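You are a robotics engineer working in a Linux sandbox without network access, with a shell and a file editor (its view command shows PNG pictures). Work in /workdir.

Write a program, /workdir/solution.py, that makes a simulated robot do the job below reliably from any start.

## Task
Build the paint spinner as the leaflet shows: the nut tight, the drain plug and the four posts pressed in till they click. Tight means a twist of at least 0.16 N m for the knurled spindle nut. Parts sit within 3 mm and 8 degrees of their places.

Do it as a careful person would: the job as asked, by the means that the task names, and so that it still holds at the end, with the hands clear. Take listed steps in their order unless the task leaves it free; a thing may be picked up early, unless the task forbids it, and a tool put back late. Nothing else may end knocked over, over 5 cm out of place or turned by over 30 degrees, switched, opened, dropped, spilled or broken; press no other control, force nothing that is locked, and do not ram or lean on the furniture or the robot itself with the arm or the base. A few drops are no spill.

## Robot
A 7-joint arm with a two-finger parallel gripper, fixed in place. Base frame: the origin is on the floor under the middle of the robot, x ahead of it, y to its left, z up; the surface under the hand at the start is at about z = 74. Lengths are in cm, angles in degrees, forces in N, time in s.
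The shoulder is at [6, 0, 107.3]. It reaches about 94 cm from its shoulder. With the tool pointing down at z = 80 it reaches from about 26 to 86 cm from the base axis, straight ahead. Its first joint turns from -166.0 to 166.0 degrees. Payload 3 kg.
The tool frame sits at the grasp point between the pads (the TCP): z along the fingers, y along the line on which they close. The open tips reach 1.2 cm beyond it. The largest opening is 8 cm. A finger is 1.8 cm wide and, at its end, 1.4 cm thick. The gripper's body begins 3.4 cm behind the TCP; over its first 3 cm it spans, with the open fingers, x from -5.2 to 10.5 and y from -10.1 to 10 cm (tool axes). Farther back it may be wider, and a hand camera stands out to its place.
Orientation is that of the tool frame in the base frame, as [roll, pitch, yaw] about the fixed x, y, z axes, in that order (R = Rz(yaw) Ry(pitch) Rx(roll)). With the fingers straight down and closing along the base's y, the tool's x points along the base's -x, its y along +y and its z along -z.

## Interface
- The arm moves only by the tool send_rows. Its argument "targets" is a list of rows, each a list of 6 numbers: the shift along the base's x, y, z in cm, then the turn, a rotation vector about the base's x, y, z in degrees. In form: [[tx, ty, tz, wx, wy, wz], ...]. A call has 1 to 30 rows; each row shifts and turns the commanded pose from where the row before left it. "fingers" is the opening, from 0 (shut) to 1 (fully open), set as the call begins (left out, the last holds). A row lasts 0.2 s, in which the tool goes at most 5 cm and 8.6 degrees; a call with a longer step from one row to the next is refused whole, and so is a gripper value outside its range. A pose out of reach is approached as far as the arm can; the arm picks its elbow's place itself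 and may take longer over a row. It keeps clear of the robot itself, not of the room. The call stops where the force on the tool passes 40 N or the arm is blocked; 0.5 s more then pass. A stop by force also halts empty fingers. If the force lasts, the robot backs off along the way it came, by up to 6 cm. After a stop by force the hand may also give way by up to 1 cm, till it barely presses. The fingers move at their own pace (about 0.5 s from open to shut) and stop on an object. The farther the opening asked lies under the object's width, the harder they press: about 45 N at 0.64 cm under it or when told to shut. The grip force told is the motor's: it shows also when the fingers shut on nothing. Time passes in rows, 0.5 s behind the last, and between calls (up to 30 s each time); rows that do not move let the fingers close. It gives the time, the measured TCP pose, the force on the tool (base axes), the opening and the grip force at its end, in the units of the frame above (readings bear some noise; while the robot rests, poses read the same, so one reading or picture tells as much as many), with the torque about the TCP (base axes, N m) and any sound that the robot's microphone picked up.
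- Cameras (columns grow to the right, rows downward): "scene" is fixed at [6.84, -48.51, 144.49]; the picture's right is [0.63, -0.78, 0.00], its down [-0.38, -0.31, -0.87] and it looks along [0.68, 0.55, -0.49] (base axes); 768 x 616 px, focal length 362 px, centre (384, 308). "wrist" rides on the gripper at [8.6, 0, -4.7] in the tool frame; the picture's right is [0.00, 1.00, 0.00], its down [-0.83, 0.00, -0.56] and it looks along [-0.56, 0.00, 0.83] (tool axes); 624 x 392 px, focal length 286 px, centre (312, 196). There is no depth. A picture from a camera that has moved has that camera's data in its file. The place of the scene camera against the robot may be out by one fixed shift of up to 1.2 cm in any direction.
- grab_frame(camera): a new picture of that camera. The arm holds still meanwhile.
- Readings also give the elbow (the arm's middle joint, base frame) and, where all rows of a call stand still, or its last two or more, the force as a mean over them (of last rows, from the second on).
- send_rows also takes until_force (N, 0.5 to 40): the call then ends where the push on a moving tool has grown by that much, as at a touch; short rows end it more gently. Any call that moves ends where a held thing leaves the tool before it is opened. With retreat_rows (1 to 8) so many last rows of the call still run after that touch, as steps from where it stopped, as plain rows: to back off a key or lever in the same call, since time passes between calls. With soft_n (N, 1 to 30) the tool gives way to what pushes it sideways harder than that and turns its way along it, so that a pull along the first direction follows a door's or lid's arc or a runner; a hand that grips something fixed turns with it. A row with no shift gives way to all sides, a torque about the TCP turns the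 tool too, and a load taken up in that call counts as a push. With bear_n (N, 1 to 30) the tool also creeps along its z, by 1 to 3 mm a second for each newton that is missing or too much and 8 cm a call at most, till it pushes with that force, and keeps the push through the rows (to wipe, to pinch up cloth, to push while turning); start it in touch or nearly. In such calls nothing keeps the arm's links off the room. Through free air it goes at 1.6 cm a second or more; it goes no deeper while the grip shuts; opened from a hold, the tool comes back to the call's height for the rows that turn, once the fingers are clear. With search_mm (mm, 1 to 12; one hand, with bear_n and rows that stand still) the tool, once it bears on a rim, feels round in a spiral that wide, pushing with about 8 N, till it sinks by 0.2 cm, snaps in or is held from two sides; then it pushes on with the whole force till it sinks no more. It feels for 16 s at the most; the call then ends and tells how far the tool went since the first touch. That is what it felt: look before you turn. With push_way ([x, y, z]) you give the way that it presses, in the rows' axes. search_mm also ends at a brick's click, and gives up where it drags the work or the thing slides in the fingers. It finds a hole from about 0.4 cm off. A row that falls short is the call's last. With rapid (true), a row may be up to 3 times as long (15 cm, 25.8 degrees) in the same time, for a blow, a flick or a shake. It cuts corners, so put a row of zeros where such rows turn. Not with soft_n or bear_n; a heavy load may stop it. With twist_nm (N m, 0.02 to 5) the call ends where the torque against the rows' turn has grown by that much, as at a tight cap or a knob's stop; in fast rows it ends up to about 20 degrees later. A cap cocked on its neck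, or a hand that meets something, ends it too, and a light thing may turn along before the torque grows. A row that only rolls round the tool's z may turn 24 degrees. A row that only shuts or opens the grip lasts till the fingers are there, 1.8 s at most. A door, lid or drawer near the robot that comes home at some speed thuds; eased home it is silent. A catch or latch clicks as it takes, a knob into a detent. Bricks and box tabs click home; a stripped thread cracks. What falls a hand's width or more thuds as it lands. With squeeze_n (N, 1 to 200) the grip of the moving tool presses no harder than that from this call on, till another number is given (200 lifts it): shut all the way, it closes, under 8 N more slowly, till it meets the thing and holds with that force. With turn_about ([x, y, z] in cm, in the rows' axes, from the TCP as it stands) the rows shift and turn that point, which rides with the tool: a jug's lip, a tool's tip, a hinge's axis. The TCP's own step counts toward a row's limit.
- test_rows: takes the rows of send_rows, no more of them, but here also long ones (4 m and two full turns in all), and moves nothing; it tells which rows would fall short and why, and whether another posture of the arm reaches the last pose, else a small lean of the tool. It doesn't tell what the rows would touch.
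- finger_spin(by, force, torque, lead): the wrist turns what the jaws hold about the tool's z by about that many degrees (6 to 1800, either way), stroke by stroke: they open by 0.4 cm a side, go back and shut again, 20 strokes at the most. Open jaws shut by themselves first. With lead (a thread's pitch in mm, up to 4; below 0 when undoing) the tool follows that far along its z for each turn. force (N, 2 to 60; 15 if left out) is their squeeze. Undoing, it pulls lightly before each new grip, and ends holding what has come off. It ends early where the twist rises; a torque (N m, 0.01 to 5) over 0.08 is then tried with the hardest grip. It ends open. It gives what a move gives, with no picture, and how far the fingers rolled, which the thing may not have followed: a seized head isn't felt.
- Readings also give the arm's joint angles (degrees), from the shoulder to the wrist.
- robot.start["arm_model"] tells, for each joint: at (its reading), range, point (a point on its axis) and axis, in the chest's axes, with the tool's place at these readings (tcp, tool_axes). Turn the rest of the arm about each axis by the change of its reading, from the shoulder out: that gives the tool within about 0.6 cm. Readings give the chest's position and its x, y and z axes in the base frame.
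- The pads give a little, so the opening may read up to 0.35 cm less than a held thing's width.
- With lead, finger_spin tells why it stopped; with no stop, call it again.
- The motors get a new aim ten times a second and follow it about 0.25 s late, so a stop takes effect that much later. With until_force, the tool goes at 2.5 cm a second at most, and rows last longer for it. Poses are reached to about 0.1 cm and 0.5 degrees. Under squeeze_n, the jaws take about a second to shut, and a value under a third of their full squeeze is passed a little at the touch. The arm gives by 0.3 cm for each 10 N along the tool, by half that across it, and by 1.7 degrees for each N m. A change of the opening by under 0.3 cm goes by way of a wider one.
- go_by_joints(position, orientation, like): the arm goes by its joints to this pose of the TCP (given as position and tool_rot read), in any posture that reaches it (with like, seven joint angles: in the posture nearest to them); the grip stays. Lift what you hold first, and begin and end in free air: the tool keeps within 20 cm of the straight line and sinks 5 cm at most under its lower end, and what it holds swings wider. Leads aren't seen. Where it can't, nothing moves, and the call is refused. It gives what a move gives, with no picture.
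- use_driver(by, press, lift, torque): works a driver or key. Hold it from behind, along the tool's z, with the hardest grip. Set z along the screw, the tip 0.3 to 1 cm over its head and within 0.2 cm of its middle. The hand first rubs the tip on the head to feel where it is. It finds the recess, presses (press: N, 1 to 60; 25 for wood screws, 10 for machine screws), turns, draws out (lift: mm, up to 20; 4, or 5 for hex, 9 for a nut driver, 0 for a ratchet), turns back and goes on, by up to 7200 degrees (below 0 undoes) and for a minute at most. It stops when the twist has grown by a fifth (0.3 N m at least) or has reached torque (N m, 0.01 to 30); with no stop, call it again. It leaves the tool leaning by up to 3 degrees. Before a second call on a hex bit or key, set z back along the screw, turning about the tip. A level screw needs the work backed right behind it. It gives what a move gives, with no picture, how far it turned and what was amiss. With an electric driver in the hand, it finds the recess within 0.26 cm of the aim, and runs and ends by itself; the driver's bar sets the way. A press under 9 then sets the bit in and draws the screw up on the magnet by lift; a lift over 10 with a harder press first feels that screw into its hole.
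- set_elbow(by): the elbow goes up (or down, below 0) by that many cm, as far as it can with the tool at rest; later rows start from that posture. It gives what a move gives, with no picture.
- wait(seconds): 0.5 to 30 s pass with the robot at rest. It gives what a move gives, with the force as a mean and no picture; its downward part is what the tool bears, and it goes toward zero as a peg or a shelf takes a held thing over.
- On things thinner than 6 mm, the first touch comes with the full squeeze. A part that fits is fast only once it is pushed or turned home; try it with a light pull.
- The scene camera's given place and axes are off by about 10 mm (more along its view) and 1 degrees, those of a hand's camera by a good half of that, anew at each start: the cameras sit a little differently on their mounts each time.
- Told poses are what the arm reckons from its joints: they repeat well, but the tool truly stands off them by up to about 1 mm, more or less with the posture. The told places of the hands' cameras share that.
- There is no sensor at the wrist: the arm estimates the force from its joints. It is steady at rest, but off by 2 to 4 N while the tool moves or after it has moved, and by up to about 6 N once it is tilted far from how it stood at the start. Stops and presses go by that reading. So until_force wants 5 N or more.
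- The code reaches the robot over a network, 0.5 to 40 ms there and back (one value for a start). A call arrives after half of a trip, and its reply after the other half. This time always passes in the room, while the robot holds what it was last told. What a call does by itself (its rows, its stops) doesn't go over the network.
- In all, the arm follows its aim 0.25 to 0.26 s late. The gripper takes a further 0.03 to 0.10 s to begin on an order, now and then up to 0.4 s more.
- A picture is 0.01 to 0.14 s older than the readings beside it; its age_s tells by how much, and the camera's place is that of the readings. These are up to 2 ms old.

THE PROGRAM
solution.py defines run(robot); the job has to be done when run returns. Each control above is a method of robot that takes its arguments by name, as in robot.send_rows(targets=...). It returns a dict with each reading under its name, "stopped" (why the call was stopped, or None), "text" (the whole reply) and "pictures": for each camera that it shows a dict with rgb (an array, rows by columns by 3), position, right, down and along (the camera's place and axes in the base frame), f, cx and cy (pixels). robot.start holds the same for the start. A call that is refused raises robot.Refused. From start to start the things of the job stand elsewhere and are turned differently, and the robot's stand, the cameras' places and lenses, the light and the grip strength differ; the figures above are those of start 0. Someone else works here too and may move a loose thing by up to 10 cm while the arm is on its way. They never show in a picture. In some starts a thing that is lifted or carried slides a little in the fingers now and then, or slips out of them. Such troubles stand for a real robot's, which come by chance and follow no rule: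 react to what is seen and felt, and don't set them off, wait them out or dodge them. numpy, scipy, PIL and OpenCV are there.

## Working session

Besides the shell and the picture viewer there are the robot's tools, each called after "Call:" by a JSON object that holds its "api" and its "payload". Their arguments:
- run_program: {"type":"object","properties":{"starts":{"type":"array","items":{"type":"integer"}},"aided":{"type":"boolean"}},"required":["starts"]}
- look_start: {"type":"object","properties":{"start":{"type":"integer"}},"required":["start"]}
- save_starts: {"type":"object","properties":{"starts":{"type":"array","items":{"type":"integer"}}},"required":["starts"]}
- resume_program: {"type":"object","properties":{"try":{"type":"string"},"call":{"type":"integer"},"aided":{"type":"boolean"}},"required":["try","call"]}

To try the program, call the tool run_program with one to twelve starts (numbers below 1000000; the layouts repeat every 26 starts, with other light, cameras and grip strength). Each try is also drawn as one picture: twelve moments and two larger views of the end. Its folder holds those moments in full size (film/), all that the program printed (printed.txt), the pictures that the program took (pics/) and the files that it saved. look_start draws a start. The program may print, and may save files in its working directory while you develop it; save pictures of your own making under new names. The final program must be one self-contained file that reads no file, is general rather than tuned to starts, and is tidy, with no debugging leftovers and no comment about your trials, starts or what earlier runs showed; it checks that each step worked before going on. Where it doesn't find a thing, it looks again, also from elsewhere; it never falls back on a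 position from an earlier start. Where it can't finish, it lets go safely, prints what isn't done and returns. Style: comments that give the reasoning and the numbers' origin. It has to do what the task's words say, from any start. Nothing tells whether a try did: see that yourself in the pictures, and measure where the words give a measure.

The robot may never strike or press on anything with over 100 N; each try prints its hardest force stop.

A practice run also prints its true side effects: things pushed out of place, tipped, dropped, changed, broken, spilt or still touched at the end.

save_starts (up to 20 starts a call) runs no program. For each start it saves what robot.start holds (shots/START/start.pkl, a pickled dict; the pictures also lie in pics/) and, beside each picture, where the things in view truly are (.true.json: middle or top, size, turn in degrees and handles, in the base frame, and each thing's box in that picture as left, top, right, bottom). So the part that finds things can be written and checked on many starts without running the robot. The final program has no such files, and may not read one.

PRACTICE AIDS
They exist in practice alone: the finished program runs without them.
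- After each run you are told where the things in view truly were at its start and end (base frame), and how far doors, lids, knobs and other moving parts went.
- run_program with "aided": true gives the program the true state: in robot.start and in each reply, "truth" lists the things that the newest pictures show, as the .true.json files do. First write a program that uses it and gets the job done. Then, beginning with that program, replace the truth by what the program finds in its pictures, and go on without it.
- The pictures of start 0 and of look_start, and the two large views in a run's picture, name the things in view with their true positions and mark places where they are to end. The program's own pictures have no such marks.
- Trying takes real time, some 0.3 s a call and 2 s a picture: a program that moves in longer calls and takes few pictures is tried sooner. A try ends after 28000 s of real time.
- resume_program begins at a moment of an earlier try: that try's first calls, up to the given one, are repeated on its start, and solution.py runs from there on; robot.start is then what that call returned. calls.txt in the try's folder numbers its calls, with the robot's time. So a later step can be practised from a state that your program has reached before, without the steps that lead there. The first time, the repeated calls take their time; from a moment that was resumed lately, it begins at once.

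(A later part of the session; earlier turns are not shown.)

View /workdir/tmp/a.png

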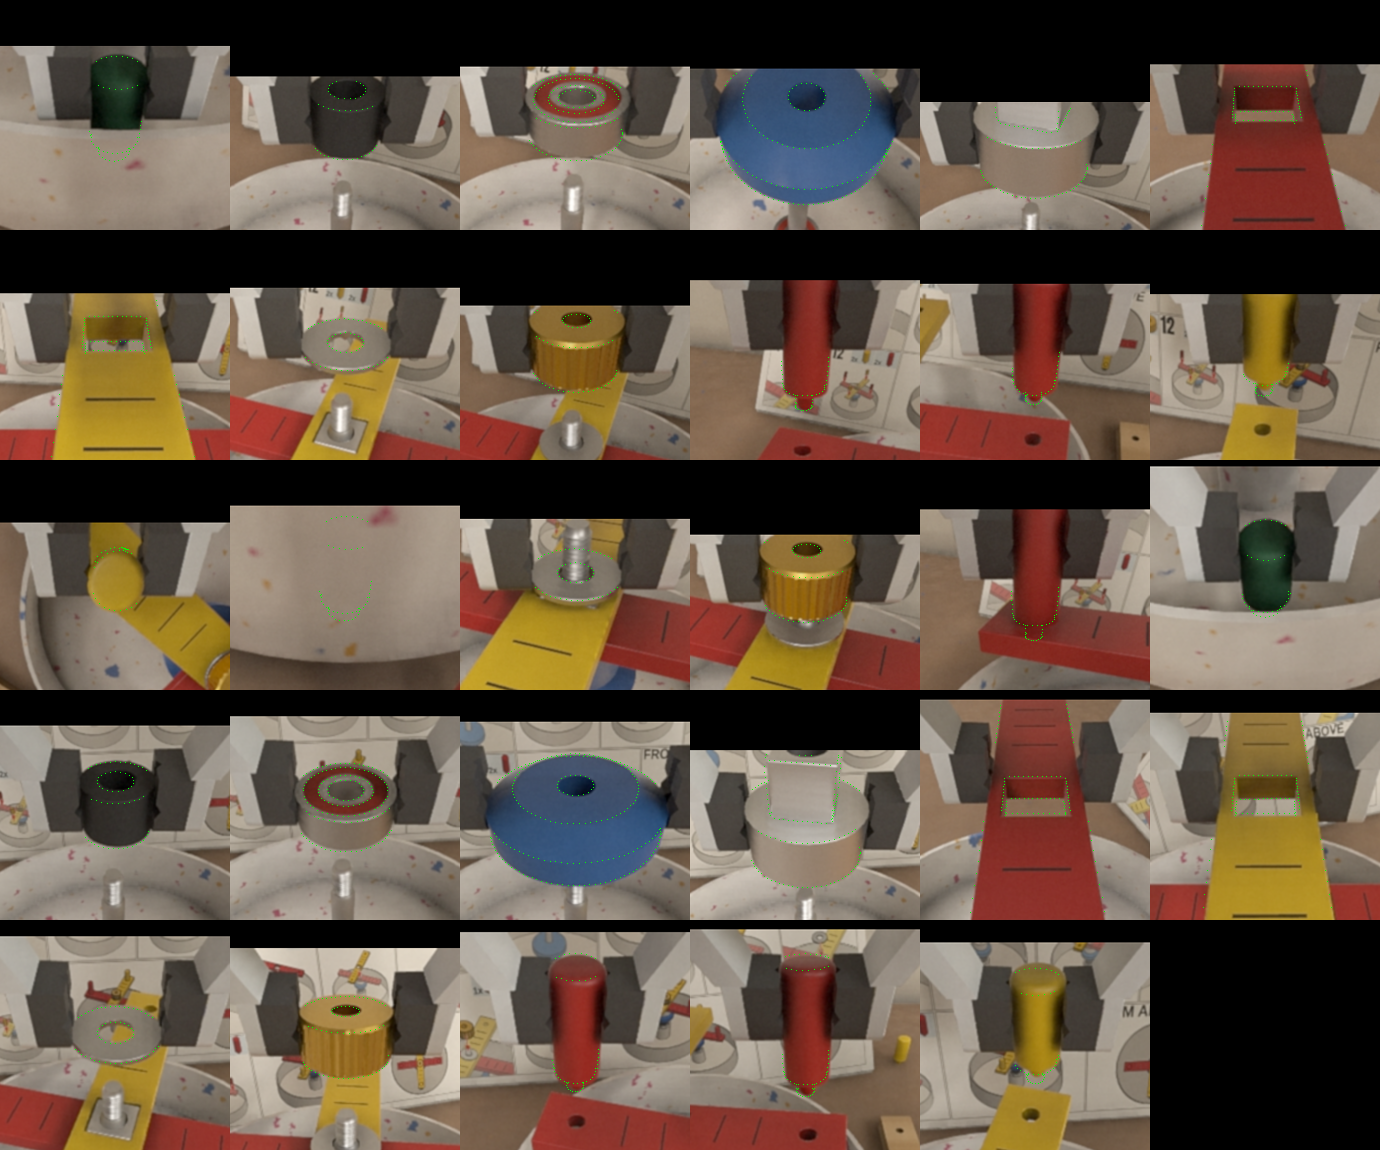

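```bash
cd /workdir && ls && wc -l src/*.py tmp/*.py && cat src/a_head.py src/b_shape.py src/c_parts.py
```

```text
pics
runs
shots
solution.py
src
start0
tmp
   122 src/a_head.py
   164 src/b_shape.py
    77 src/c_parts.py
   255 src/d_fit.py
   131 src/e_find.py
   183 src/f_motion.py
   193 src/g_plan.py
   209 src/h_bench.py
   296 src/i_job.py
    14 tmp/an.py
    12 tmp/cal0.py
    35 tmp/col.py
    48 tmp/collect_main.py
    47 tmp/data.py
    82 tmp/debug.py
    31 tmp/det.py
    16 tmp/dev.py
    34 tmp/dims.py
     9 tmp/ed.py
     9 tmp/geo.py
    30 tmp/lib0.py
    59 tmp/lib1.py
    18 tmp/maps.py
    18 tmp/measure.py
    37 tmp/measure2.py
    26 tmp/plantest.py
    12 tmp/probe_main.py
    13 tmp/sheet.py
     9 tmp/show.py
     8 tmp/truth.py
     9 tmp/v.py
  2206 total
"""Builds the paint spinner of the leaflet with a 7-joint arm and its hand camera.

Order (the leaflet's): bowl, drain plug, sleeve, bearing, shield, hub, red arm, yellow arm
across it, washer, nut, and each post into the arm of its own colour.

Things are found by colour, then measured by laying the edges of their known shapes on the
edges in the pictures. The same fit tells how a part sits in the fingers and whether it has
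come to sit at its place. Lengths are in cm, angles in degrees, forces in N.
"""
import collections
import contextlib
import copy
import functools
import itertools
import operator

import cv2
import numpy as np
from scipy import ndimage
from scipy.spatial import cKDTree
from scipy.spatial.transform import Rotation
from scipy.stats import qmc

X, Y, Z = np.eye(3)
first = operator.itemgetter(0)


# ---------------------------------------------------------------- geometry

def turn(vector):
    """The matrix of a rotation vector."""
    return cv2.Rodrigues(np.radians(np.asarray(vector, float)))[0]


def turn_of(matrix):
    return Rotation.from_matrix(matrix).as_rotvec(degrees=True)


def length(v):
    return np.linalg.norm(v, axis=-1)


def unit(v):
    v = np.asarray(v, float)
    return v / np.maximum(length(v), 1e-9)[..., None]


def heading(v):
    return np.degrees(np.arctan2(v[1], v[0]))


def toward(angle):
    return turn(Z * angle)[:, 0]


def wrap(angle, period=360):
    return (angle + period / 2) % period - period / 2


def angle_between(a, b):
    return np.degrees(np.arctan2(length(np.cross(a, b)), np.dot(a, b)))


def swing(a, b):
    """The smallest rotation that takes direction a to direction b."""
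    axis = np.cross(a, b)
    if length(axis) < 1e-9:
        axis = np.cross(a, X if abs(a[0]) < 0.9 else Y)
    return turn(unit(axis) * angle_between(a, b))


class Pose:
    """A frame: its origin p, and its axes as the columns of R."""

    def __init__(self, p=(0, 0, 0), R=np.eye(3)):
        self.p, self.R = np.array(p, float), np.array(R, float)

    def __matmul__(self, other):
        return Pose(self.out(other.p), self.R @ other.R)

    def out(self, points):
        return np.asarray(points) @ self.R.T + self.p

    def into(self, points):
        return (np.asarray(points) - self.p) @ self.R

    def inverse(self):
        return Pose(-self.p @ self.R, self.R.T)

    def shifted(self, by):
        return Pose(self.p + by, self.R)

    @property
    def axis(self):
        return self.R[:, 2]

    @property
    def tilt(self):
        return angle_between(self.axis, Z)

    @property
    def yaw(self):
        return heading(self.R[:, 0])


def ring(radius, count):
    angles = np.linspace(0, 2 * np.pi, count, endpoint=False)
    return np.c_[np.cos(angles), np.sin(angles), np.zeros(count)] * radius


def lattice(*axes):
    return np.stack(np.meshgrid(*axes, indexing="ij"), -1)


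def without(things, *left_out):
    return [thing for thing in things if thing not in left_out]


def upright(p, yaw=0.0):
    return Pose(p, turn(Z * yaw))


# ---------------------------------------------------------------- shapes

# The colours that pixels are sorted into, as bits; BARE is the table's.
BARE, WOOD, GREY, BLACK, SLATE, BLUE, GREEN, RED, YELLOW, KNOWN = (1 << k for k in range(10))


class Shape:
    """A solid made of drums and blocks less its bores, with the edges that a picture shows.

    Its frame has z along the axis and the origin in the middle of the underside. It is looked for
    by its colour, and may show the other colours too.
    """

    def __init__(self, colour, others=0):
        self.colour, self.colours, self.spacing = colour, colour | others, 0.15
        self.solids, self.bores, self.walls = [], [], []
        self.points, self.tangents = np.zeros((0, 3)), np.zeros((0, 3))
        self.weights = np.zeros(0)

    def edge(self, points, tangents, weight):
        if weight:
            self.points = np.vstack([self.points, points])
            self.tangents = np.vstack([self.tangents, np.broadcast_to(tangents, points.shape)])
            self.weights = np.r_[self.weights, np.full(len(points), float(weight))]
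        return self

    def circle(self, r, z, weight=1, at=(0, 0)):
        radial = ring(1, int(np.clip(2 * np.pi * r / self.spacing, 20, 120)))
        return self.edge(radial * r + [*at, z], np.cross(Z, radial), weight)

    def line(self, a, b, weight=1):
        a, b = np.array(a, float), np.array(b, float)
        n = int(np.clip(length(b - a) / self.spacing, 4, 50))
        return self.edge(a + np.outer((np.arange(n) + 1) / (n + 1), b - a), unit(b - a), weight)

    def rectangle(self, half, z, weight=1):
        corners = [(half[0] * i, half[1] * j, z) for i, j in ((1, 1), (-1, 1), (-1, -1), (1, -1))]
        for k in range(4):
            self.line(corners[k - 1], corners[k], weight)
        return self

    def drum(self, r, z0, z1, low=0.5, top=1, wall=1, bevel=0.0):
        """A cylinder; low, top and wall say how much its rims and its outline count."""
        self.solids.append((r, z0, z1, (0, 0)))
        if wall:
            n = int(np.clip((z1 - z0) / self.spacing, 3, 30))
            self.walls.append((r, np.linspace(z0, z1, n + 2)[1:-1], wall))
        return self.circle(r - bevel, z0 + bevel, low).circle(r - bevel, z1 - bevel, top)

    def block(self, half, z0, z1, low=0.5, top=1, wall=1):
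        self.solids.append((half, z0, z1, (0, 0)))
        for i, j in ((1, 1), (-1, 1), (-1, -1), (1, -1)):
            self.line((half[0] * i, half[1] * j, z0), (half[0] * i, half[1] * j, z1), wall)
        return self.rectangle(half, z0, low).rectangle(half, z1, top)

    def bore(self, size, z0, z1, at=(0, 0), top=1, low=0.2):
        """A round or square hole through the solids given so far."""
        self.bores.append(((size, z0 - 0.01, z1 + 0.01, at), len(self.solids)))
        if np.isscalar(size):
            return self.circle(size, z1, top, at).circle(size, z0, low, at)
        return self.rectangle(size, z1, top).rectangle(size, z0, low)

    @staticmethod
    def prism_gap(prism, points):
        size, z0, z1, at = prism
        x, y, z = points[..., 0] - at[0], points[..., 1] - at[1], points[..., 2]
        if np.isscalar(size):
            side = np.sqrt(x * x + y * y) - size
        else:
            side = np.maximum(abs(x) - size[0], abs(y) - size[1])
        return side, np.maximum(z0 - z, z - z1)

    def gap(self, points):
        """About how far the points are from the solid; below 0 inside it."""
        best = np.full(points.shape[:-1], np.inf)
        for k, solid in enumerate(self.solids):
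            gap = np.maximum(*self.prism_gap(solid, points))
            for bore, count in self.bores:
                if k < count:
                    gap = np.maximum(gap, -self.prism_gap(bore, points)[0])
            best = np.minimum(best, gap)
        return best

    def height(self):
        return max(solid[2] for solid in self.solids)

    def radius(self):
        return max(np.linalg.norm(solid[0]) for solid in self.solids)

    def ball(self):
        return np.hypot(self.radius, self.height / 2)

    def corners(self):
        """For each solid, the points that span it."""
        rims = [ring(size, 24) if np.isscalar(size) else lattice((-1, 1), (-1, 1), [0]).reshape(4, 3) * [*size, 0]
                for size, *_ in self.solids]
        return [np.vstack([rim + Z * z0, rim + Z * z1]) for rim, (_, z0, z1, _) in zip(rims, self.solids)]

    def layer(self, inner, outer):
        """Up to 100 points, spread evenly, whose gap lies between the two."""
        reach = abs(np.vstack(self.corners)).max(0) + max(outer, 0)
        points = qmc.scale(qmc.Halton(3, scramble=False).random(4000), [*-reach[:2], -max(outer, 0)], reach)
        gap = self.gap(points)
        return points[(gap > inner) & (gap < outer)][:100]

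    def body(self):
        return self.layer(-np.inf, -0.07)

    def halo(self):
        return self.layer(0.2 + self.ball / 20, 0.6 + self.ball / 10)

    def skin(self):
        """Points on the solids' upper and lower faces, closer together than a finger is thick."""
        step, faces = max(0.9, self.ball / 10), []
        for corners in self.corners:
            for rim in np.split(corners, 2):
                half = rim.max(0)
                spans = [np.linspace(-h, h, int(2 * h / step) + 2) for h in half[:2]]
                faces.append(lattice(*spans, half[2:]).reshape(-1, 3))
        points = np.vstack([*faces, *self.corners, self.points[::2]])
        return points[self.gap(points) < 0.02]

    def hides(self, points, eye):
        """Which points the solid hides from the eye (all in the shape's frame)."""
        way = unit(eye - points)
        offset = Z * self.height / 2 - points
        along = np.sum(offset * way, -1)
        chord = np.sqrt(np.maximum(self.ball ** 2 - np.sum(offset ** 2, -1) + along ** 2, 0))
        enter, leave = np.maximum(along - chord, 0), np.minimum(along + chord, length(eye - points))
        hidden = leave > enter
        if hidden.any():
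            share = np.linspace(0, 1, int(np.clip(self.ball * 12, 24, 90))) ** 1.5
            steps = enter[hidden, None] + (leave - enter)[hidden, None] * share
            probes = points[hidden, None] + way[hidden, None] * steps[..., None]
            hidden[hidden] = self.gap(probes.astype(np.float32)).min(1) < -0.07
        return hidden

    def outline(self, eye):
        """The edge points that the eye sees, with their tangents and weights."""
        points, tangents, weights = [self.points], [self.tangents], [self.weights]
        for r, heights, weight in self.walls:
            if length(eye[:2]) > r * 1.2:
                spread = np.degrees(np.arccos(r / length(eye[:2])))
                for side in (-spread, spread):
                    points.append(toward(heading(eye) + side) * r + np.outer(heights, Z))
                    tangents.append(np.tile(Z, (len(heights), 1)))
                    weights.append(np.full(len(heights), float(wall_share(eye) * weight)))
        points, tangents, weights = np.vstack(points), np.vstack(tangents), np.hstack(weights)
        seen = ~self.hides(points, eye)
        return points[seen], tangents[seen], weights[seen]


def wall_share(eye):
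    """A wall seen almost end on covers few pixels, and counts for less."""
    return min(1.0, 1.5 * length(eye[:2]) / length(eye))


# The parts' sizes were measured in close pictures.
TABLE = 74.0
ARM_HOLE = 8.0      # from an arm's middle to each post's hole
DRAIN_HOLE = 9.4    # from the bowl's middle to its drain
BOWL_WALL = 11.85   # from the bowl's middle to that of its wall
BOWL_FLOOR = 0.45
HUB_FLANGE = 1.6
BORE = 0.52
PEGS = {"plug": 0.5, "red post": 0.7, "yellow post": 0.7}
REVERSIBLE = ("sleeve", "bearing", "washer", "nut", "red arm", "yellow arm")  # alike on both faces


def pin(colour, r, height, peg_r, peg):
    return Shape(colour).drum(r, peg, height, 1, bevel=0.04).drum(peg_r, 0, peg, 0.2, 0, 1.5)


def spinner_arm(colour):
    shape = Shape(colour).block((9.5, 1.4), 0, 0.8).bore((0.95, 0.95), 0, 0.8, low=1)
    for x in (-ARM_HOLE, ARM_HOLE):
        shape.bore(0.35, 0, 0.8, (x, 0), low=0)
    return shape


SHAPES = {
    "foot": Shape(SLATE, GREY).drum(7.95, 0.2, 1.88, 0.3, 1, 0).drum(1.5, 0, 6.0, 0, 0)
                              .drum(0.5, 6.0, 13.4, 0, 0).drum(0.4, 13.4, 14.9, 0, 0.5, bevel=0.05),
    # The two edges of the bowl's rim are easily mistaken for each other, so its tube counts most.
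    "bowl": Shape(GREY).drum(12, 0.4, 5.03, top=0.4).bore(11.67, 0, 5.03, top=0.4, low=0)
                       .drum(11.8, 0, BOWL_FLOOR, 0, 0, 0).drum(2.0, BOWL_FLOOR, 4.03, 0, 0.3)
                       .bore(1.56, 0, 4.03, top=3, low=0),
    "drain": Shape(BLACK).drum(1.0, 0, BOWL_FLOOR, 0, 1, 0).circle(0.6, BOWL_FLOOR, 0.3),
    "plug": pin(GREEN, 0.8, 2.7, 0.53, PEGS["plug"]),
    "sleeve": Shape(BLACK).drum(1.09, 0, 1.5).bore(BORE, 0, 1.5),
    "bearing": Shape(RED, GREY).drum(1.5, 0, 1, 0.3, 0.5).bore(BORE, 0, 1)
                               .circle(1.23, 1).circle(0.8, 1).circle(1.23, 0).circle(0.8, 0),
    "shield": Shape(BLUE).drum(2.7, 0, 0.8).drum(1.8, 0.8, 1.3, 0, 0.5, 0).bore(BORE, 0, 1.3),
    "hub": Shape(GREY, BLACK).drum(1.9, 0, HUB_FLANGE, 0.3).block((0.9, 0.9), HUB_FLANGE, 3.13)
                             .bore(BORE, 0, 3.13),
    "red arm": spinner_arm(RED),
    "yellow arm": spinner_arm(YELLOW),
    "washer": Shape(GREY).drum(1.4, 0, 0.2, 0, 1, 0).bore(0.54, 0, 0.2, low=0),
    "nut": Shape(YELLOW).drum(1.41, 0, 1.4, bevel=0.04).bore(0.4, 0, 1.4),
    "red post": pin(RED, 0.735, 4.1, 0.3, PEGS["red post"]),
    "yellow post": pin(YELLOW, 0.745, 3.3, 0.3, PEGS["yellow post"]),
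    "rack": Shape(WOOD).block((12.9, 1.4), 0, 1.45, low=0.3),
    "rest": Shape(WOOD).block((5, 0.5), 0, 1.4, low=0.3),
    "block": Shape(WOOD).block((2.0, 0.5), 0, 1.2, low=0.3),
    "leaflet": Shape(GREY, KNOWN - 1).block((14.85, 21), 0, 0.3, low=0, wall=0),
}
# The rack is part of one wooden stand; these are its other pieces, in the rack's frame.
STAND = [("rest", upright((-5.5, -9.3, 0), 90)), ("rest", upright((5.5, -9.3, 0), 90)),
         ("block", upright((-1.05, -26.0, 0)))]


class Thing:
    """Something of a known kind at a known pose."""

    def __init__(self, kind, pose=Pose()):
        self.kind, self.shape, self.pose = kind, SHAPES[kind], pose

    @property
    def centre(self):
        return self.pose.out(Z * self.shape.height / 2)

    @property
    def lowest(self):
        return self.pose.out(np.vstack(self.shape.corners))[:, 2].min()

    def put(self, centre, R):
        self.pose = Pose(centre - R[:, 2] * self.shape.height / 2, R)
        return self


def is_flat_washer(part):
    return part.kind == "washer" and abs(part.pose.axis[2]) > 0.985
```

```bash
cd /workdir && cat src/d_fit.py src/e_find.py
```

```text
# ---------------------------------------------------------------- pictures

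# The hand camera's told place in the tool frame; its axes are right, down and along.
MOUNT = Pose((8.58, 0, -4.71), np.array([(0, 1, 0), (-0.827, 0, -0.5622), (-0.5622, 0, 0.827)]).T)
FAINT_EDGE, CLEAR_EDGE = 0.025, 0.10  # contrast of the pictures' grain, and of a plain edge


def tints(rgb):
    """Log of red over green, green over blue, and brightness: the light only adds to each."""
    red, green, blue = np.moveaxis(rgb + 2, -1, 0)
    return np.log(red / green), np.log(green / blue), np.log((red + green + blue) / 3)


class Lens:
    """How the camera sits off its told place, and how the table looks through it."""

    def __init__(self):
        self.values, self.offset, self.table_tint = np.zeros(6), Pose(), None

    def set(self, values):
        self.values, self.offset = values, Pose(values[:3], turn(values[3:]))

    def balance(self, views):
        """The table is the one large brown surface; the floor and the walls are much greyer."""
        warm, yellow, light = tints(np.array([view.smooth[::4, ::4] for view in views]))
        brown = (abs(warm - yellow) < 0.12) & (light > np.log(60))
        brown &= warm > np.percentile(warm[brown], 85) - 0.07
        self.table_tint = [np.median(tint[brown]) for tint in (warm, yellow, light)]


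class View:
    """A picture and where it was taken from."""

    def __init__(self, picture, lens, opening):
        axes = np.array([picture[key] for key in ("right", "down", "along")], float).T
        self.told = Pose(picture["position"], Rotation.from_matrix(axes).as_matrix())
        self.f, self.centre = picture["f"], np.array([picture["cx"], picture["cy"]]) - 0.5
        self.smooth = cv2.GaussianBlur(np.asarray(picture["rgb"], np.float32), (0, 0), 0.7)
        self.size = np.array(self.smooth.shape[1::-1])
        self.lens, self.opening = lens, opening
        self.mask_fingers()

    @property
    def camera(self):
        return self.told @ self.lens.offset

    def pixels(self, points):
        q = self.camera.into(points)
        return self.centre + self.f * q[..., :2] / np.maximum(q[..., 2:], 0.01)

    def mask(self, bodies):
        """The pixels covered by convex bodies, each given by its corners."""
        mask = np.zeros(self.smooth.shape[:2], np.uint8)
        for corners in bodies:
            corners = corners[self.camera.into(corners)[:, 2] > 1]
            if len(corners):
                hull = cv2.convexHull(np.round(self.pixels(corners)).astype(np.int32))
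                cv2.fillConvexPoly(mask, hull, 1)
                cv2.polylines(mask, [hull], True, 1, 4)
        return mask > 0

    def mask_fingers(self):
        tool = self.told @ MOUNT.inverse()
        finger = np.array([(x, self.opening / 2 + y, z) for x in (-1, 1)
                           for y, z in ((0, 1.15), (1.5, 1.15), (0, -3), (2.6, -3))])
        self.fingers = self.mask([tool.out(finger * [1, side, 1]) for side in (-1, 1)])

    def shows(self, points):
        """Which points lie in the picture and not behind a finger, and their rows and columns."""
        pixels = self.pixels(points)
        seen = np.all((pixels > 4) & (pixels < self.size - 5), -1)
        column, row = np.moveaxis((pixels * seen[..., None] + 0.5).astype(int), -1, 0)
        return seen & ~self.fingers[row, column], (row, column)

    def sees(self, points, screens):
        """Which points it shows with none of the screening things before them."""
        seen, eye = self.shows(points)[0], self.camera.p
        middle = points.mean(0) if len(points) else eye
        way, spread = unit(middle - eye), length(points - middle).max(initial=0)
        for screen in screens:
            if seen.any() and length(np.cross(screen.centre - eye, way)) < screen.shape.ball + spread:
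                seen[seen] = ~screen.shape.hides(screen.pose.into(points[seen]), screen.pose.into(eye))
        return seen

    def colours(self):
        """Each pixel's colour. The limits lie between the materials' measured tints, less the table's."""
        warm, yellow, light = (a - b for a, b in zip(tints(self.smooth), self.lens.table_tint))
        brown, plain = warm + yellow, abs(warm - yellow) < 0.22
        rules = {
            RED: (warm - yellow > 0.22) & (light > -1.5),
            YELLOW: (yellow > 0.45) & (warm > -0.3) & (light > -1.5),
            GREEN: (warm < -0.6) & (yellow > -0.1),
            BLUE: brown < -1.08,
            SLATE: (brown < -0.6) & plain,
            BLACK: (brown < -0.12) & (light < -0.5) | (light < -1.5),
            GREY: (brown < -0.22) & plain,
            WOOD: (yellow - warm > 0.07) & (brown > -0.1),
            BARE: plain,
        }
        return np.select(list(rules.values()), list(rules)).astype(np.uint16)

    def unexplained(self, things):
        """The colours, with those pixels marked KNOWN that the given things account for."""
        colours = self.colours.copy()
        for thing in things:
            covered = self.mask([thing.pose.out(corners) for corners in thing.shape.corners])
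            colours[covered & (colours & thing.shape.colours > 0)] = KNOWN
        return colours

    def slopes(self):
        """The products xx, xy and yy of the colours' slopes, in the measure of contrast."""
        x, y = (cv2.Sobel(self.smooth, -1, *order, scale=1.5 / 8) for order in ((1, 0), (0, 1)))
        level = cv2.blur(self.smooth.mean(2), (7, 7)) + 25
        return np.dstack([np.sum(a * b, 2) / level ** 2 for a, b in ((x, x), (x, y), (y, y))])

    def contrast(self, pixels, normals, offsets):
        """How sharply the colour changes across the normals, as a share of the brightness."""
        ahead, behind = (
            cv2.remap(self.smooth, np.float32(pixels[:, None] + normals[:, None] * (offsets + step)[:, None]),
                      None, cv2.INTER_LINEAR, borderMode=cv2.BORDER_REPLICATE) for step in (0.75, -0.75))
        return length(ahead - behind) / ((ahead + behind).mean((1, 2))[:, None] / 2 + 25)

    def outline(self, thing, screens):
        """The thing's visible edge points (own frame), their pixels, normals and weights."""
        points, tangents, weights = thing.shape.outline(thing.pose.into(self.camera.p))
        seen = self.sees(thing.pose.out(points), screens)
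        points, tangents, weights = points[seen], tangents[seen], weights[seen]
        pixels = self.pixels(thing.pose.out(points))
        along = unit(self.pixels(thing.pose.out(points + 0.01 * tangents)) - pixels)
        return points, pixels, along[:, ::-1] * [1, -1], weights

    def match(self, thing, reach, screens):
        """Pairs the thing's edge points with the picture's edges within reach (pixels)."""
        points, pixels, normals, weights = self.outline(thing, screens)
        if not len(points):
            return Match(points, pixels, normals, weights, weights)
        offsets = np.arange(-reach - 0.5, reach + 0.6, 0.5)
        c = self.contrast(pixels, normals, offsets)
        left, mid, right = c[:, :-2], c[:, 1:-1], c[:, 2:]
        clear = np.clip((mid - FAINT_EDGE) / (CLEAR_EDGE - FAINT_EDGE), 0, 1) * (mid >= left) * (mid > right)
        merit = clear * (1 + mid) * np.exp(-(offsets[1:-1] / reach) ** 2)
        row, best = np.arange(len(points)), merit.argmax(1)
        left, mid, right = left[row, best], mid[row, best], right[row, best]
        fine = np.clip(0.25 * (right - left) / np.maximum(2 * mid - left - right, 1e-6), -0.25, 0.25)
        found = pixels + normals * (offsets[best + 1] + fine)[:, None]
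        return Match(points, found, normals, weights, clear[row, best])

    def match_patch(self, thing, *_):
        """Pairs the bounds of the thing's main body with those of the largest patch of its colour.

        That is rough, but right however far off the thing or the lens is thought to be.
        """
        patch = cv2.morphologyEx(np.uint8(self.colours == thing.shape.colour), cv2.MORPH_OPEN, np.ones((5, 5)))
        contours = cv2.findContours(patch, cv2.RETR_EXTERNAL, cv2.CHAIN_APPROX_SIMPLE)[0]
        border = max(contours, key=cv2.contourArea, default=np.zeros((1, 1, 2), int))[:, 0]
        corners, normals = thing.shape.corners[0], ring(1, 24)[:, :2]
        points = corners[(self.pixels(thing.pose.out(corners)) @ normals.T).argmax(0)]
        found = border[(border @ normals.T).argmax(0)]
        return Match(points, found, normals, np.ones(24), np.all((found > 2) & (found < self.size - 3), 1))


# ---------------------------------------------------------------- fitting shapes to pictures

Match = collections.namedtuple("Match", "points found normals weights clear")


def misses(view, thing, match):
    return np.sum((view.pixels(thing.pose.out(match.points)) - match.found) * match.normals, 1)


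def solve(residuals, weights, start, spread, scale):
    """Robust Gauss-Newton. The values are drawn to 0 with the given standard deviations."""
    values, free = np.array(start, float), np.flatnonzero(spread)
    prior, r = np.diag(1 / spread[free] ** 2), residuals(values)
    J = np.array([(residuals(values + 1e-3 * np.eye(len(values))[k]) - r) / 1e-3 for k in free])
    for _ in range(4):
        w = weights / (1 + (r / scale) ** 2) ** 2
        values[free] -= np.linalg.solve((J * w) @ J.T + prior, (J * w) @ r + prior @ values[free])
        r = residuals(values)
    return values


def fit(things, views, spread, reaches, screens=(), lens_spread=0, axes=np.eye(3), pair=View.match):
    """Moves the things, and the lens if it has any spread, till their edges lie on the pictures'.

    spread says how far a thing may be off along and about the axes; 0 holds it fast. Edges are
    paired anew for each of the reaches.
    """
    lens, before = views[0].lens, [(thing.centre, thing.pose.R) for thing in things]
    values = np.r_[lens.values, np.zeros(6 * len(things))]
    spreads = np.r_[np.full(6, lens_spread), np.tile(spread, len(things))]

    def residuals(values):
        lens.set(values[:6])
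        for thing, (centre, R), (shift, twist) in zip(things, before, values[6:].reshape(-1, 2, 3)):
            thing.put(centre + axes @ shift, turn(axes @ twist) @ R)
        return np.concatenate([misses(*sight) for sight in sights])

    for reach in reaches:
        sights = [(view, thing, pair(view, thing, reach, without(screens, thing)))
                  for view in views for thing in things]
        sights = [sight for sight in sights if sight[2].clear.any()]
        if sights:
            weights = np.concatenate([match.weights * match.clear for _, _, match in sights])
            values = solve(residuals, weights, values, spreads, 0.3 + reach / 3)


def slide(thing, views, shifts, screens):
    """Shifts the thing by that one of the shifts which lays most of its edges on the pictures'."""
    merit = np.zeros(len(shifts))
    for view in views:
        outline = view.outline(thing, without(screens, thing))
        points, _, normals, weights = (a[::len(a) // 80 + 1] for a in outline)
        seen, at = view.shows(thing.pose.out(points) + shifts[:, None])
        products = normals[:, [0, 0, 1]] * normals[:, [0, 1, 1]] * [1, 2, 1]
        slopes = view.slopes[at]
        # An edge that runs across the expected one counts for nothing.
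        across = 2 * np.einsum("spk,pk->sp", slopes, products) - slopes[..., 0] - slopes[..., 2]
        merit += (seen * np.minimum(np.sqrt(np.maximum(across, 0)), 2 * CLEAR_EDGE)) @ weights
    if merit.any():
        thing.pose = thing.pose.shifted(shifts[merit.argmax()])


def square(reach, step):
    """Level shifts up to the reach."""
    span = np.arange(-int(reach / step), int(reach / step) + 1) * step
    return lattice(span, span, [0]).reshape(-1, 3)


def edge_support(thing, views, screens):
    """The share of the thing's visible edges that the pictures have within about a pixel."""
    found = total = 0.0
    for view in views:
        match = view.match(thing, 2, without(screens, thing))
        found += np.sum(match.weights * match.clear * np.exp(-(misses(view, thing, match) / 1.3) ** 4))
        total += match.weights.sum()
    return found / (total + 3)


def colour_support(thing, views, screens):
    """How far the thing's visible body has its colours, and how much of it is visible."""
    points, right = thing.pose.out(thing.shape.body), []
    for view in views:
        seen = points[view.sees(points, without(screens, thing))]
        right.extend(view.colours[view.shows(seen)[1]] & thing.shape.colours > 0)
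    enough = 0.35 if thing.shape.colours & GREY else 0.7  # steel walls mirror the table
    return min(1, sum(right) / (len(right) + 1) / enough), len(right) / len(points)


def support(thing, views, screens):
    return edge_support(thing, views, screens) * colour_support(thing, views, screens)[0]


# ---------------------------------------------------------------- finding things

STANDING, ANYHOW = (1, 1, 0, 0, 0, 10), (1, 1, 0.5, 10, 10, 10)  # spreads for fit
FOUND = 0.5  # support: things score 0.6 to 0.95 where they are, look-alikes and shadows under 0.4


class Scan:
    """Several views, read together: a thing has its colour at its place in all that show it."""

    def __init__(self, views, known):
        self.views, self.known = views, list(known)
        self.colours = {view: view.unexplained(known) for view in views}

    def share(self, colours, points):
        """How far the views agree that the points have one of the colours; near views count more."""
        votes, voters = np.zeros((2, *points.shape[:-1]))
        for view in self.views:
            seen, at = view.shows(points)
            colour, weight = self.colours[view][at], seen / np.sum((points - view.camera.p) ** 2, -1)
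            votes += weight * (colour & colours > 0)
            voters += weight * np.where(colour == KNOWN, 0.25, 1)
        return votes / (voters + 1e-4)

    def nearest(self, point):
        """The scan of just those few views that show the point best."""
        near, showing = copy.copy(self), [view for view in self.views if view.shows(point)[0]]
        near.views = sorted(showing, key=lambda view: length(view.camera.p - point))[:5]
        return near

    def spots(self, kind, area, allowed):
        """The likeliest places of the kind's colour on a level lattice, the best first."""
        shape, cell = SHAPES[kind], length(area[1, 0] - area[0, 0])
        share = np.zeros(allowed.shape, np.float32)
        share[allowed] = self.share(shape.colour, area[allowed] + Z * np.clip(shape.height, 0.5, 1.2))
        blur = min(shape.radius * 0.6, 4) / cell
        share = ndimage.gaussian_filter(share, blur) - 0.7 * ndimage.gaussian_filter(share, 3 * blur)
        peaks = (share == ndimage.maximum_filter(share, int(3 * blur) | 1)) & (share > 0.03)
        return area[peaks][np.argsort(-share[peaks])]

    def guesses(self, kind, spot, turns):
        """For each turn, the thing where its body best covers its colour round the spot; best first."""
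        shape = SHAPES[kind]
        cell = 0.2 + shape.ball / 80
        slack = int((0.7 + 0.4 * shape.ball) / cell)
        reach = slack + int((1.1 * shape.ball + 1.2) / cell)
        bodies = [Thing(kind).put(spot, R) for R in turns]
        for thing in bodies:
            # An arm may lie on its rests or on the table; between the two, the fit finds either.
            thing.pose.p[2] += spot[2] - thing.lowest + (0.9 if "arm" in kind and thing.pose.tilt < 1 else 0)
        cells = [np.round((thing.pose.out(np.vstack([shape.body, shape.halo])) - spot) / cell).astype(int)
                 for thing in bodies]
        span = np.arange(-reach, reach + 1)
        volume = spot + cell * lattice(span, span, np.arange(max(c[:, 2].max() for c in cells) + 1))
        share = self.share(shape.colours, volume)
        shifts = square(slack, 1)
        worth = np.r_[np.full(len(shape.body), 1 / len(shape.body)), np.full(len(shape.halo), -1 / len(shape.halo))]
        merits = []
        for thing, own in zip(bodies, cells):
            x, y, z = np.moveaxis(own + shifts[:, None] + [reach, reach, 0], -1, 0)
            merit = (share[x, y, z] * (z >= 0)) @ worth
            thing.pose = thing.pose.shifted(cell * shifts[merit.argmax()])
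            merits.append(merit.max())
        return [bodies[k] for k in np.argsort(merits)[::-1] if merits[k] > 0.15]

    def identify(self, kind, spot):
        """The thing of this kind at the spot, however it lies, with its support."""
        near, best = self.nearest(spot + Z), (0.0, None)
        for odd, turns in enumerate(lies(kind)):
            if not near.views or best[0] > 0.8 or not turns:
                break
            for thing in near.guesses(kind, spot, turns)[:8 if odd else 6 if kind == "hub" else 3]:
                best = max(best, near.judge(thing, odd), key=first)
        if kind in PEGS and best[1] and best[1].pose.tilt > 30:
            # Only the small peg tells which way round a pin lies: try it end for end.
            ends = Pose(Z * (SHAPES[kind].height + PEGS[kind]), turn(X * 180))
            best = max(best, near.judge(Thing(kind, best[1].pose @ ends), True), key=first)
        return best

    def judge(self, thing, odd):
        """Fits the thing and scores it. An odd lie has more freedom to fit, and has to earn its place."""
        spread = ANYHOW if odd or "arm" in thing.kind else STANDING
        slide(thing, self.views, square(3.5 if thing.kind == "bowl" else 0.8, 0.13), self.known)
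        fit([thing], self.views, spread, (10, 8, 5, 3, 2) if "arm" in thing.kind else (3, 3, 2), self.known)
        return support(thing, self.views, self.known) - 0.06 * odd, thing

    def find(self, kind, area, allowed):
        best = FOUND, None
        for spot in self.spots(kind, area, allowed)[:5]:
            best = max(best, self.identify(kind, spot), key=first)
            if best[0] > 0.7:
                break
        return best

    def table(self, area):
        """Which points of the lattice lie on the table top, a finger's width from its edge."""
        bare = ndimage.binary_opening(self.share(BARE, area) > 0.5, iterations=8)
        patches = ndimage.label(bare)[0]
        largest = np.argwhere(patches == np.bincount(patches[bare], minlength=1).argmax())
        top = np.zeros(bare.shape, np.uint8)
        cv2.fillConvexPoly(top, cv2.convexHull(np.int32(largest[:, ::-1])), 1)
        return ndimage.binary_erosion(top, iterations=6)

    def leaflet(self, area, table):
        """The leaflet stands where the bare table ends in the longest straight line of white."""
        area, table = area[::3, ::3], table[::3, ::3]
        white, bare = (np.float32(self.share(colour, area) * table) for colour in (GREY, BARE))
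        window = lattice(*[np.arange(-23, 24) * length(area[1, 0] - area[0, 0])] * 2, [0])[:, :, 0]
        merits = []
        for yaw in range(-90, 90, 3):
            behind, along, _ = np.moveaxis(window @ turn(Z * yaw), -1, 0)
            bands = [np.float32((abs(behind - offset) < 1.5) & (abs(along) < 21)) for offset in (1.5, -1.5)]
            merits.append(np.prod([cv2.filter2D(a, -1, b / b.sum()) for a, b in zip((white, bare), bands)], 0))
        k, i, j = np.unravel_index(np.argmax(merits), np.shape(merits))
        R = turn(Z * (3 * k - 90)) @ turn(-Y * 60)  # it leans back by 30 degrees
        sheet = Thing("leaflet").put(area[i, j] + R[:, 0] * 14.85, R)
        fit([sheet], self.views, (2, 2, 0.1, 2, 2, 5), (10, 6, 3))
        return sheet


def lies(kind):
    """The turns in which a thing usually stands, and those in which it may lie or lean."""
    oblong = not np.isscalar(SHAPES[kind].solids[0][0])
    usual = [turn(Z * yaw) for yaw in (range(0, 180, 5) if oblong else range(0, 90, 15) if kind == "hub" else [0])]
    if "arm" in kind:
        return usual, [R @ turn(X * roll) for R in usual for roll in (-35, 35, 90)]
    if oblong or SHAPES[kind].ball > 4:
        return usual, []
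    tilts = (35, 65, 90) if kind in REVERSIBLE else (35, 65, 90, 120)
    return usual, [turn(X * 180)] + [turn(Z * yaw) @ turn(Y * tilt) for yaw in range(0, 360, 30) for tilt in tilts]
```

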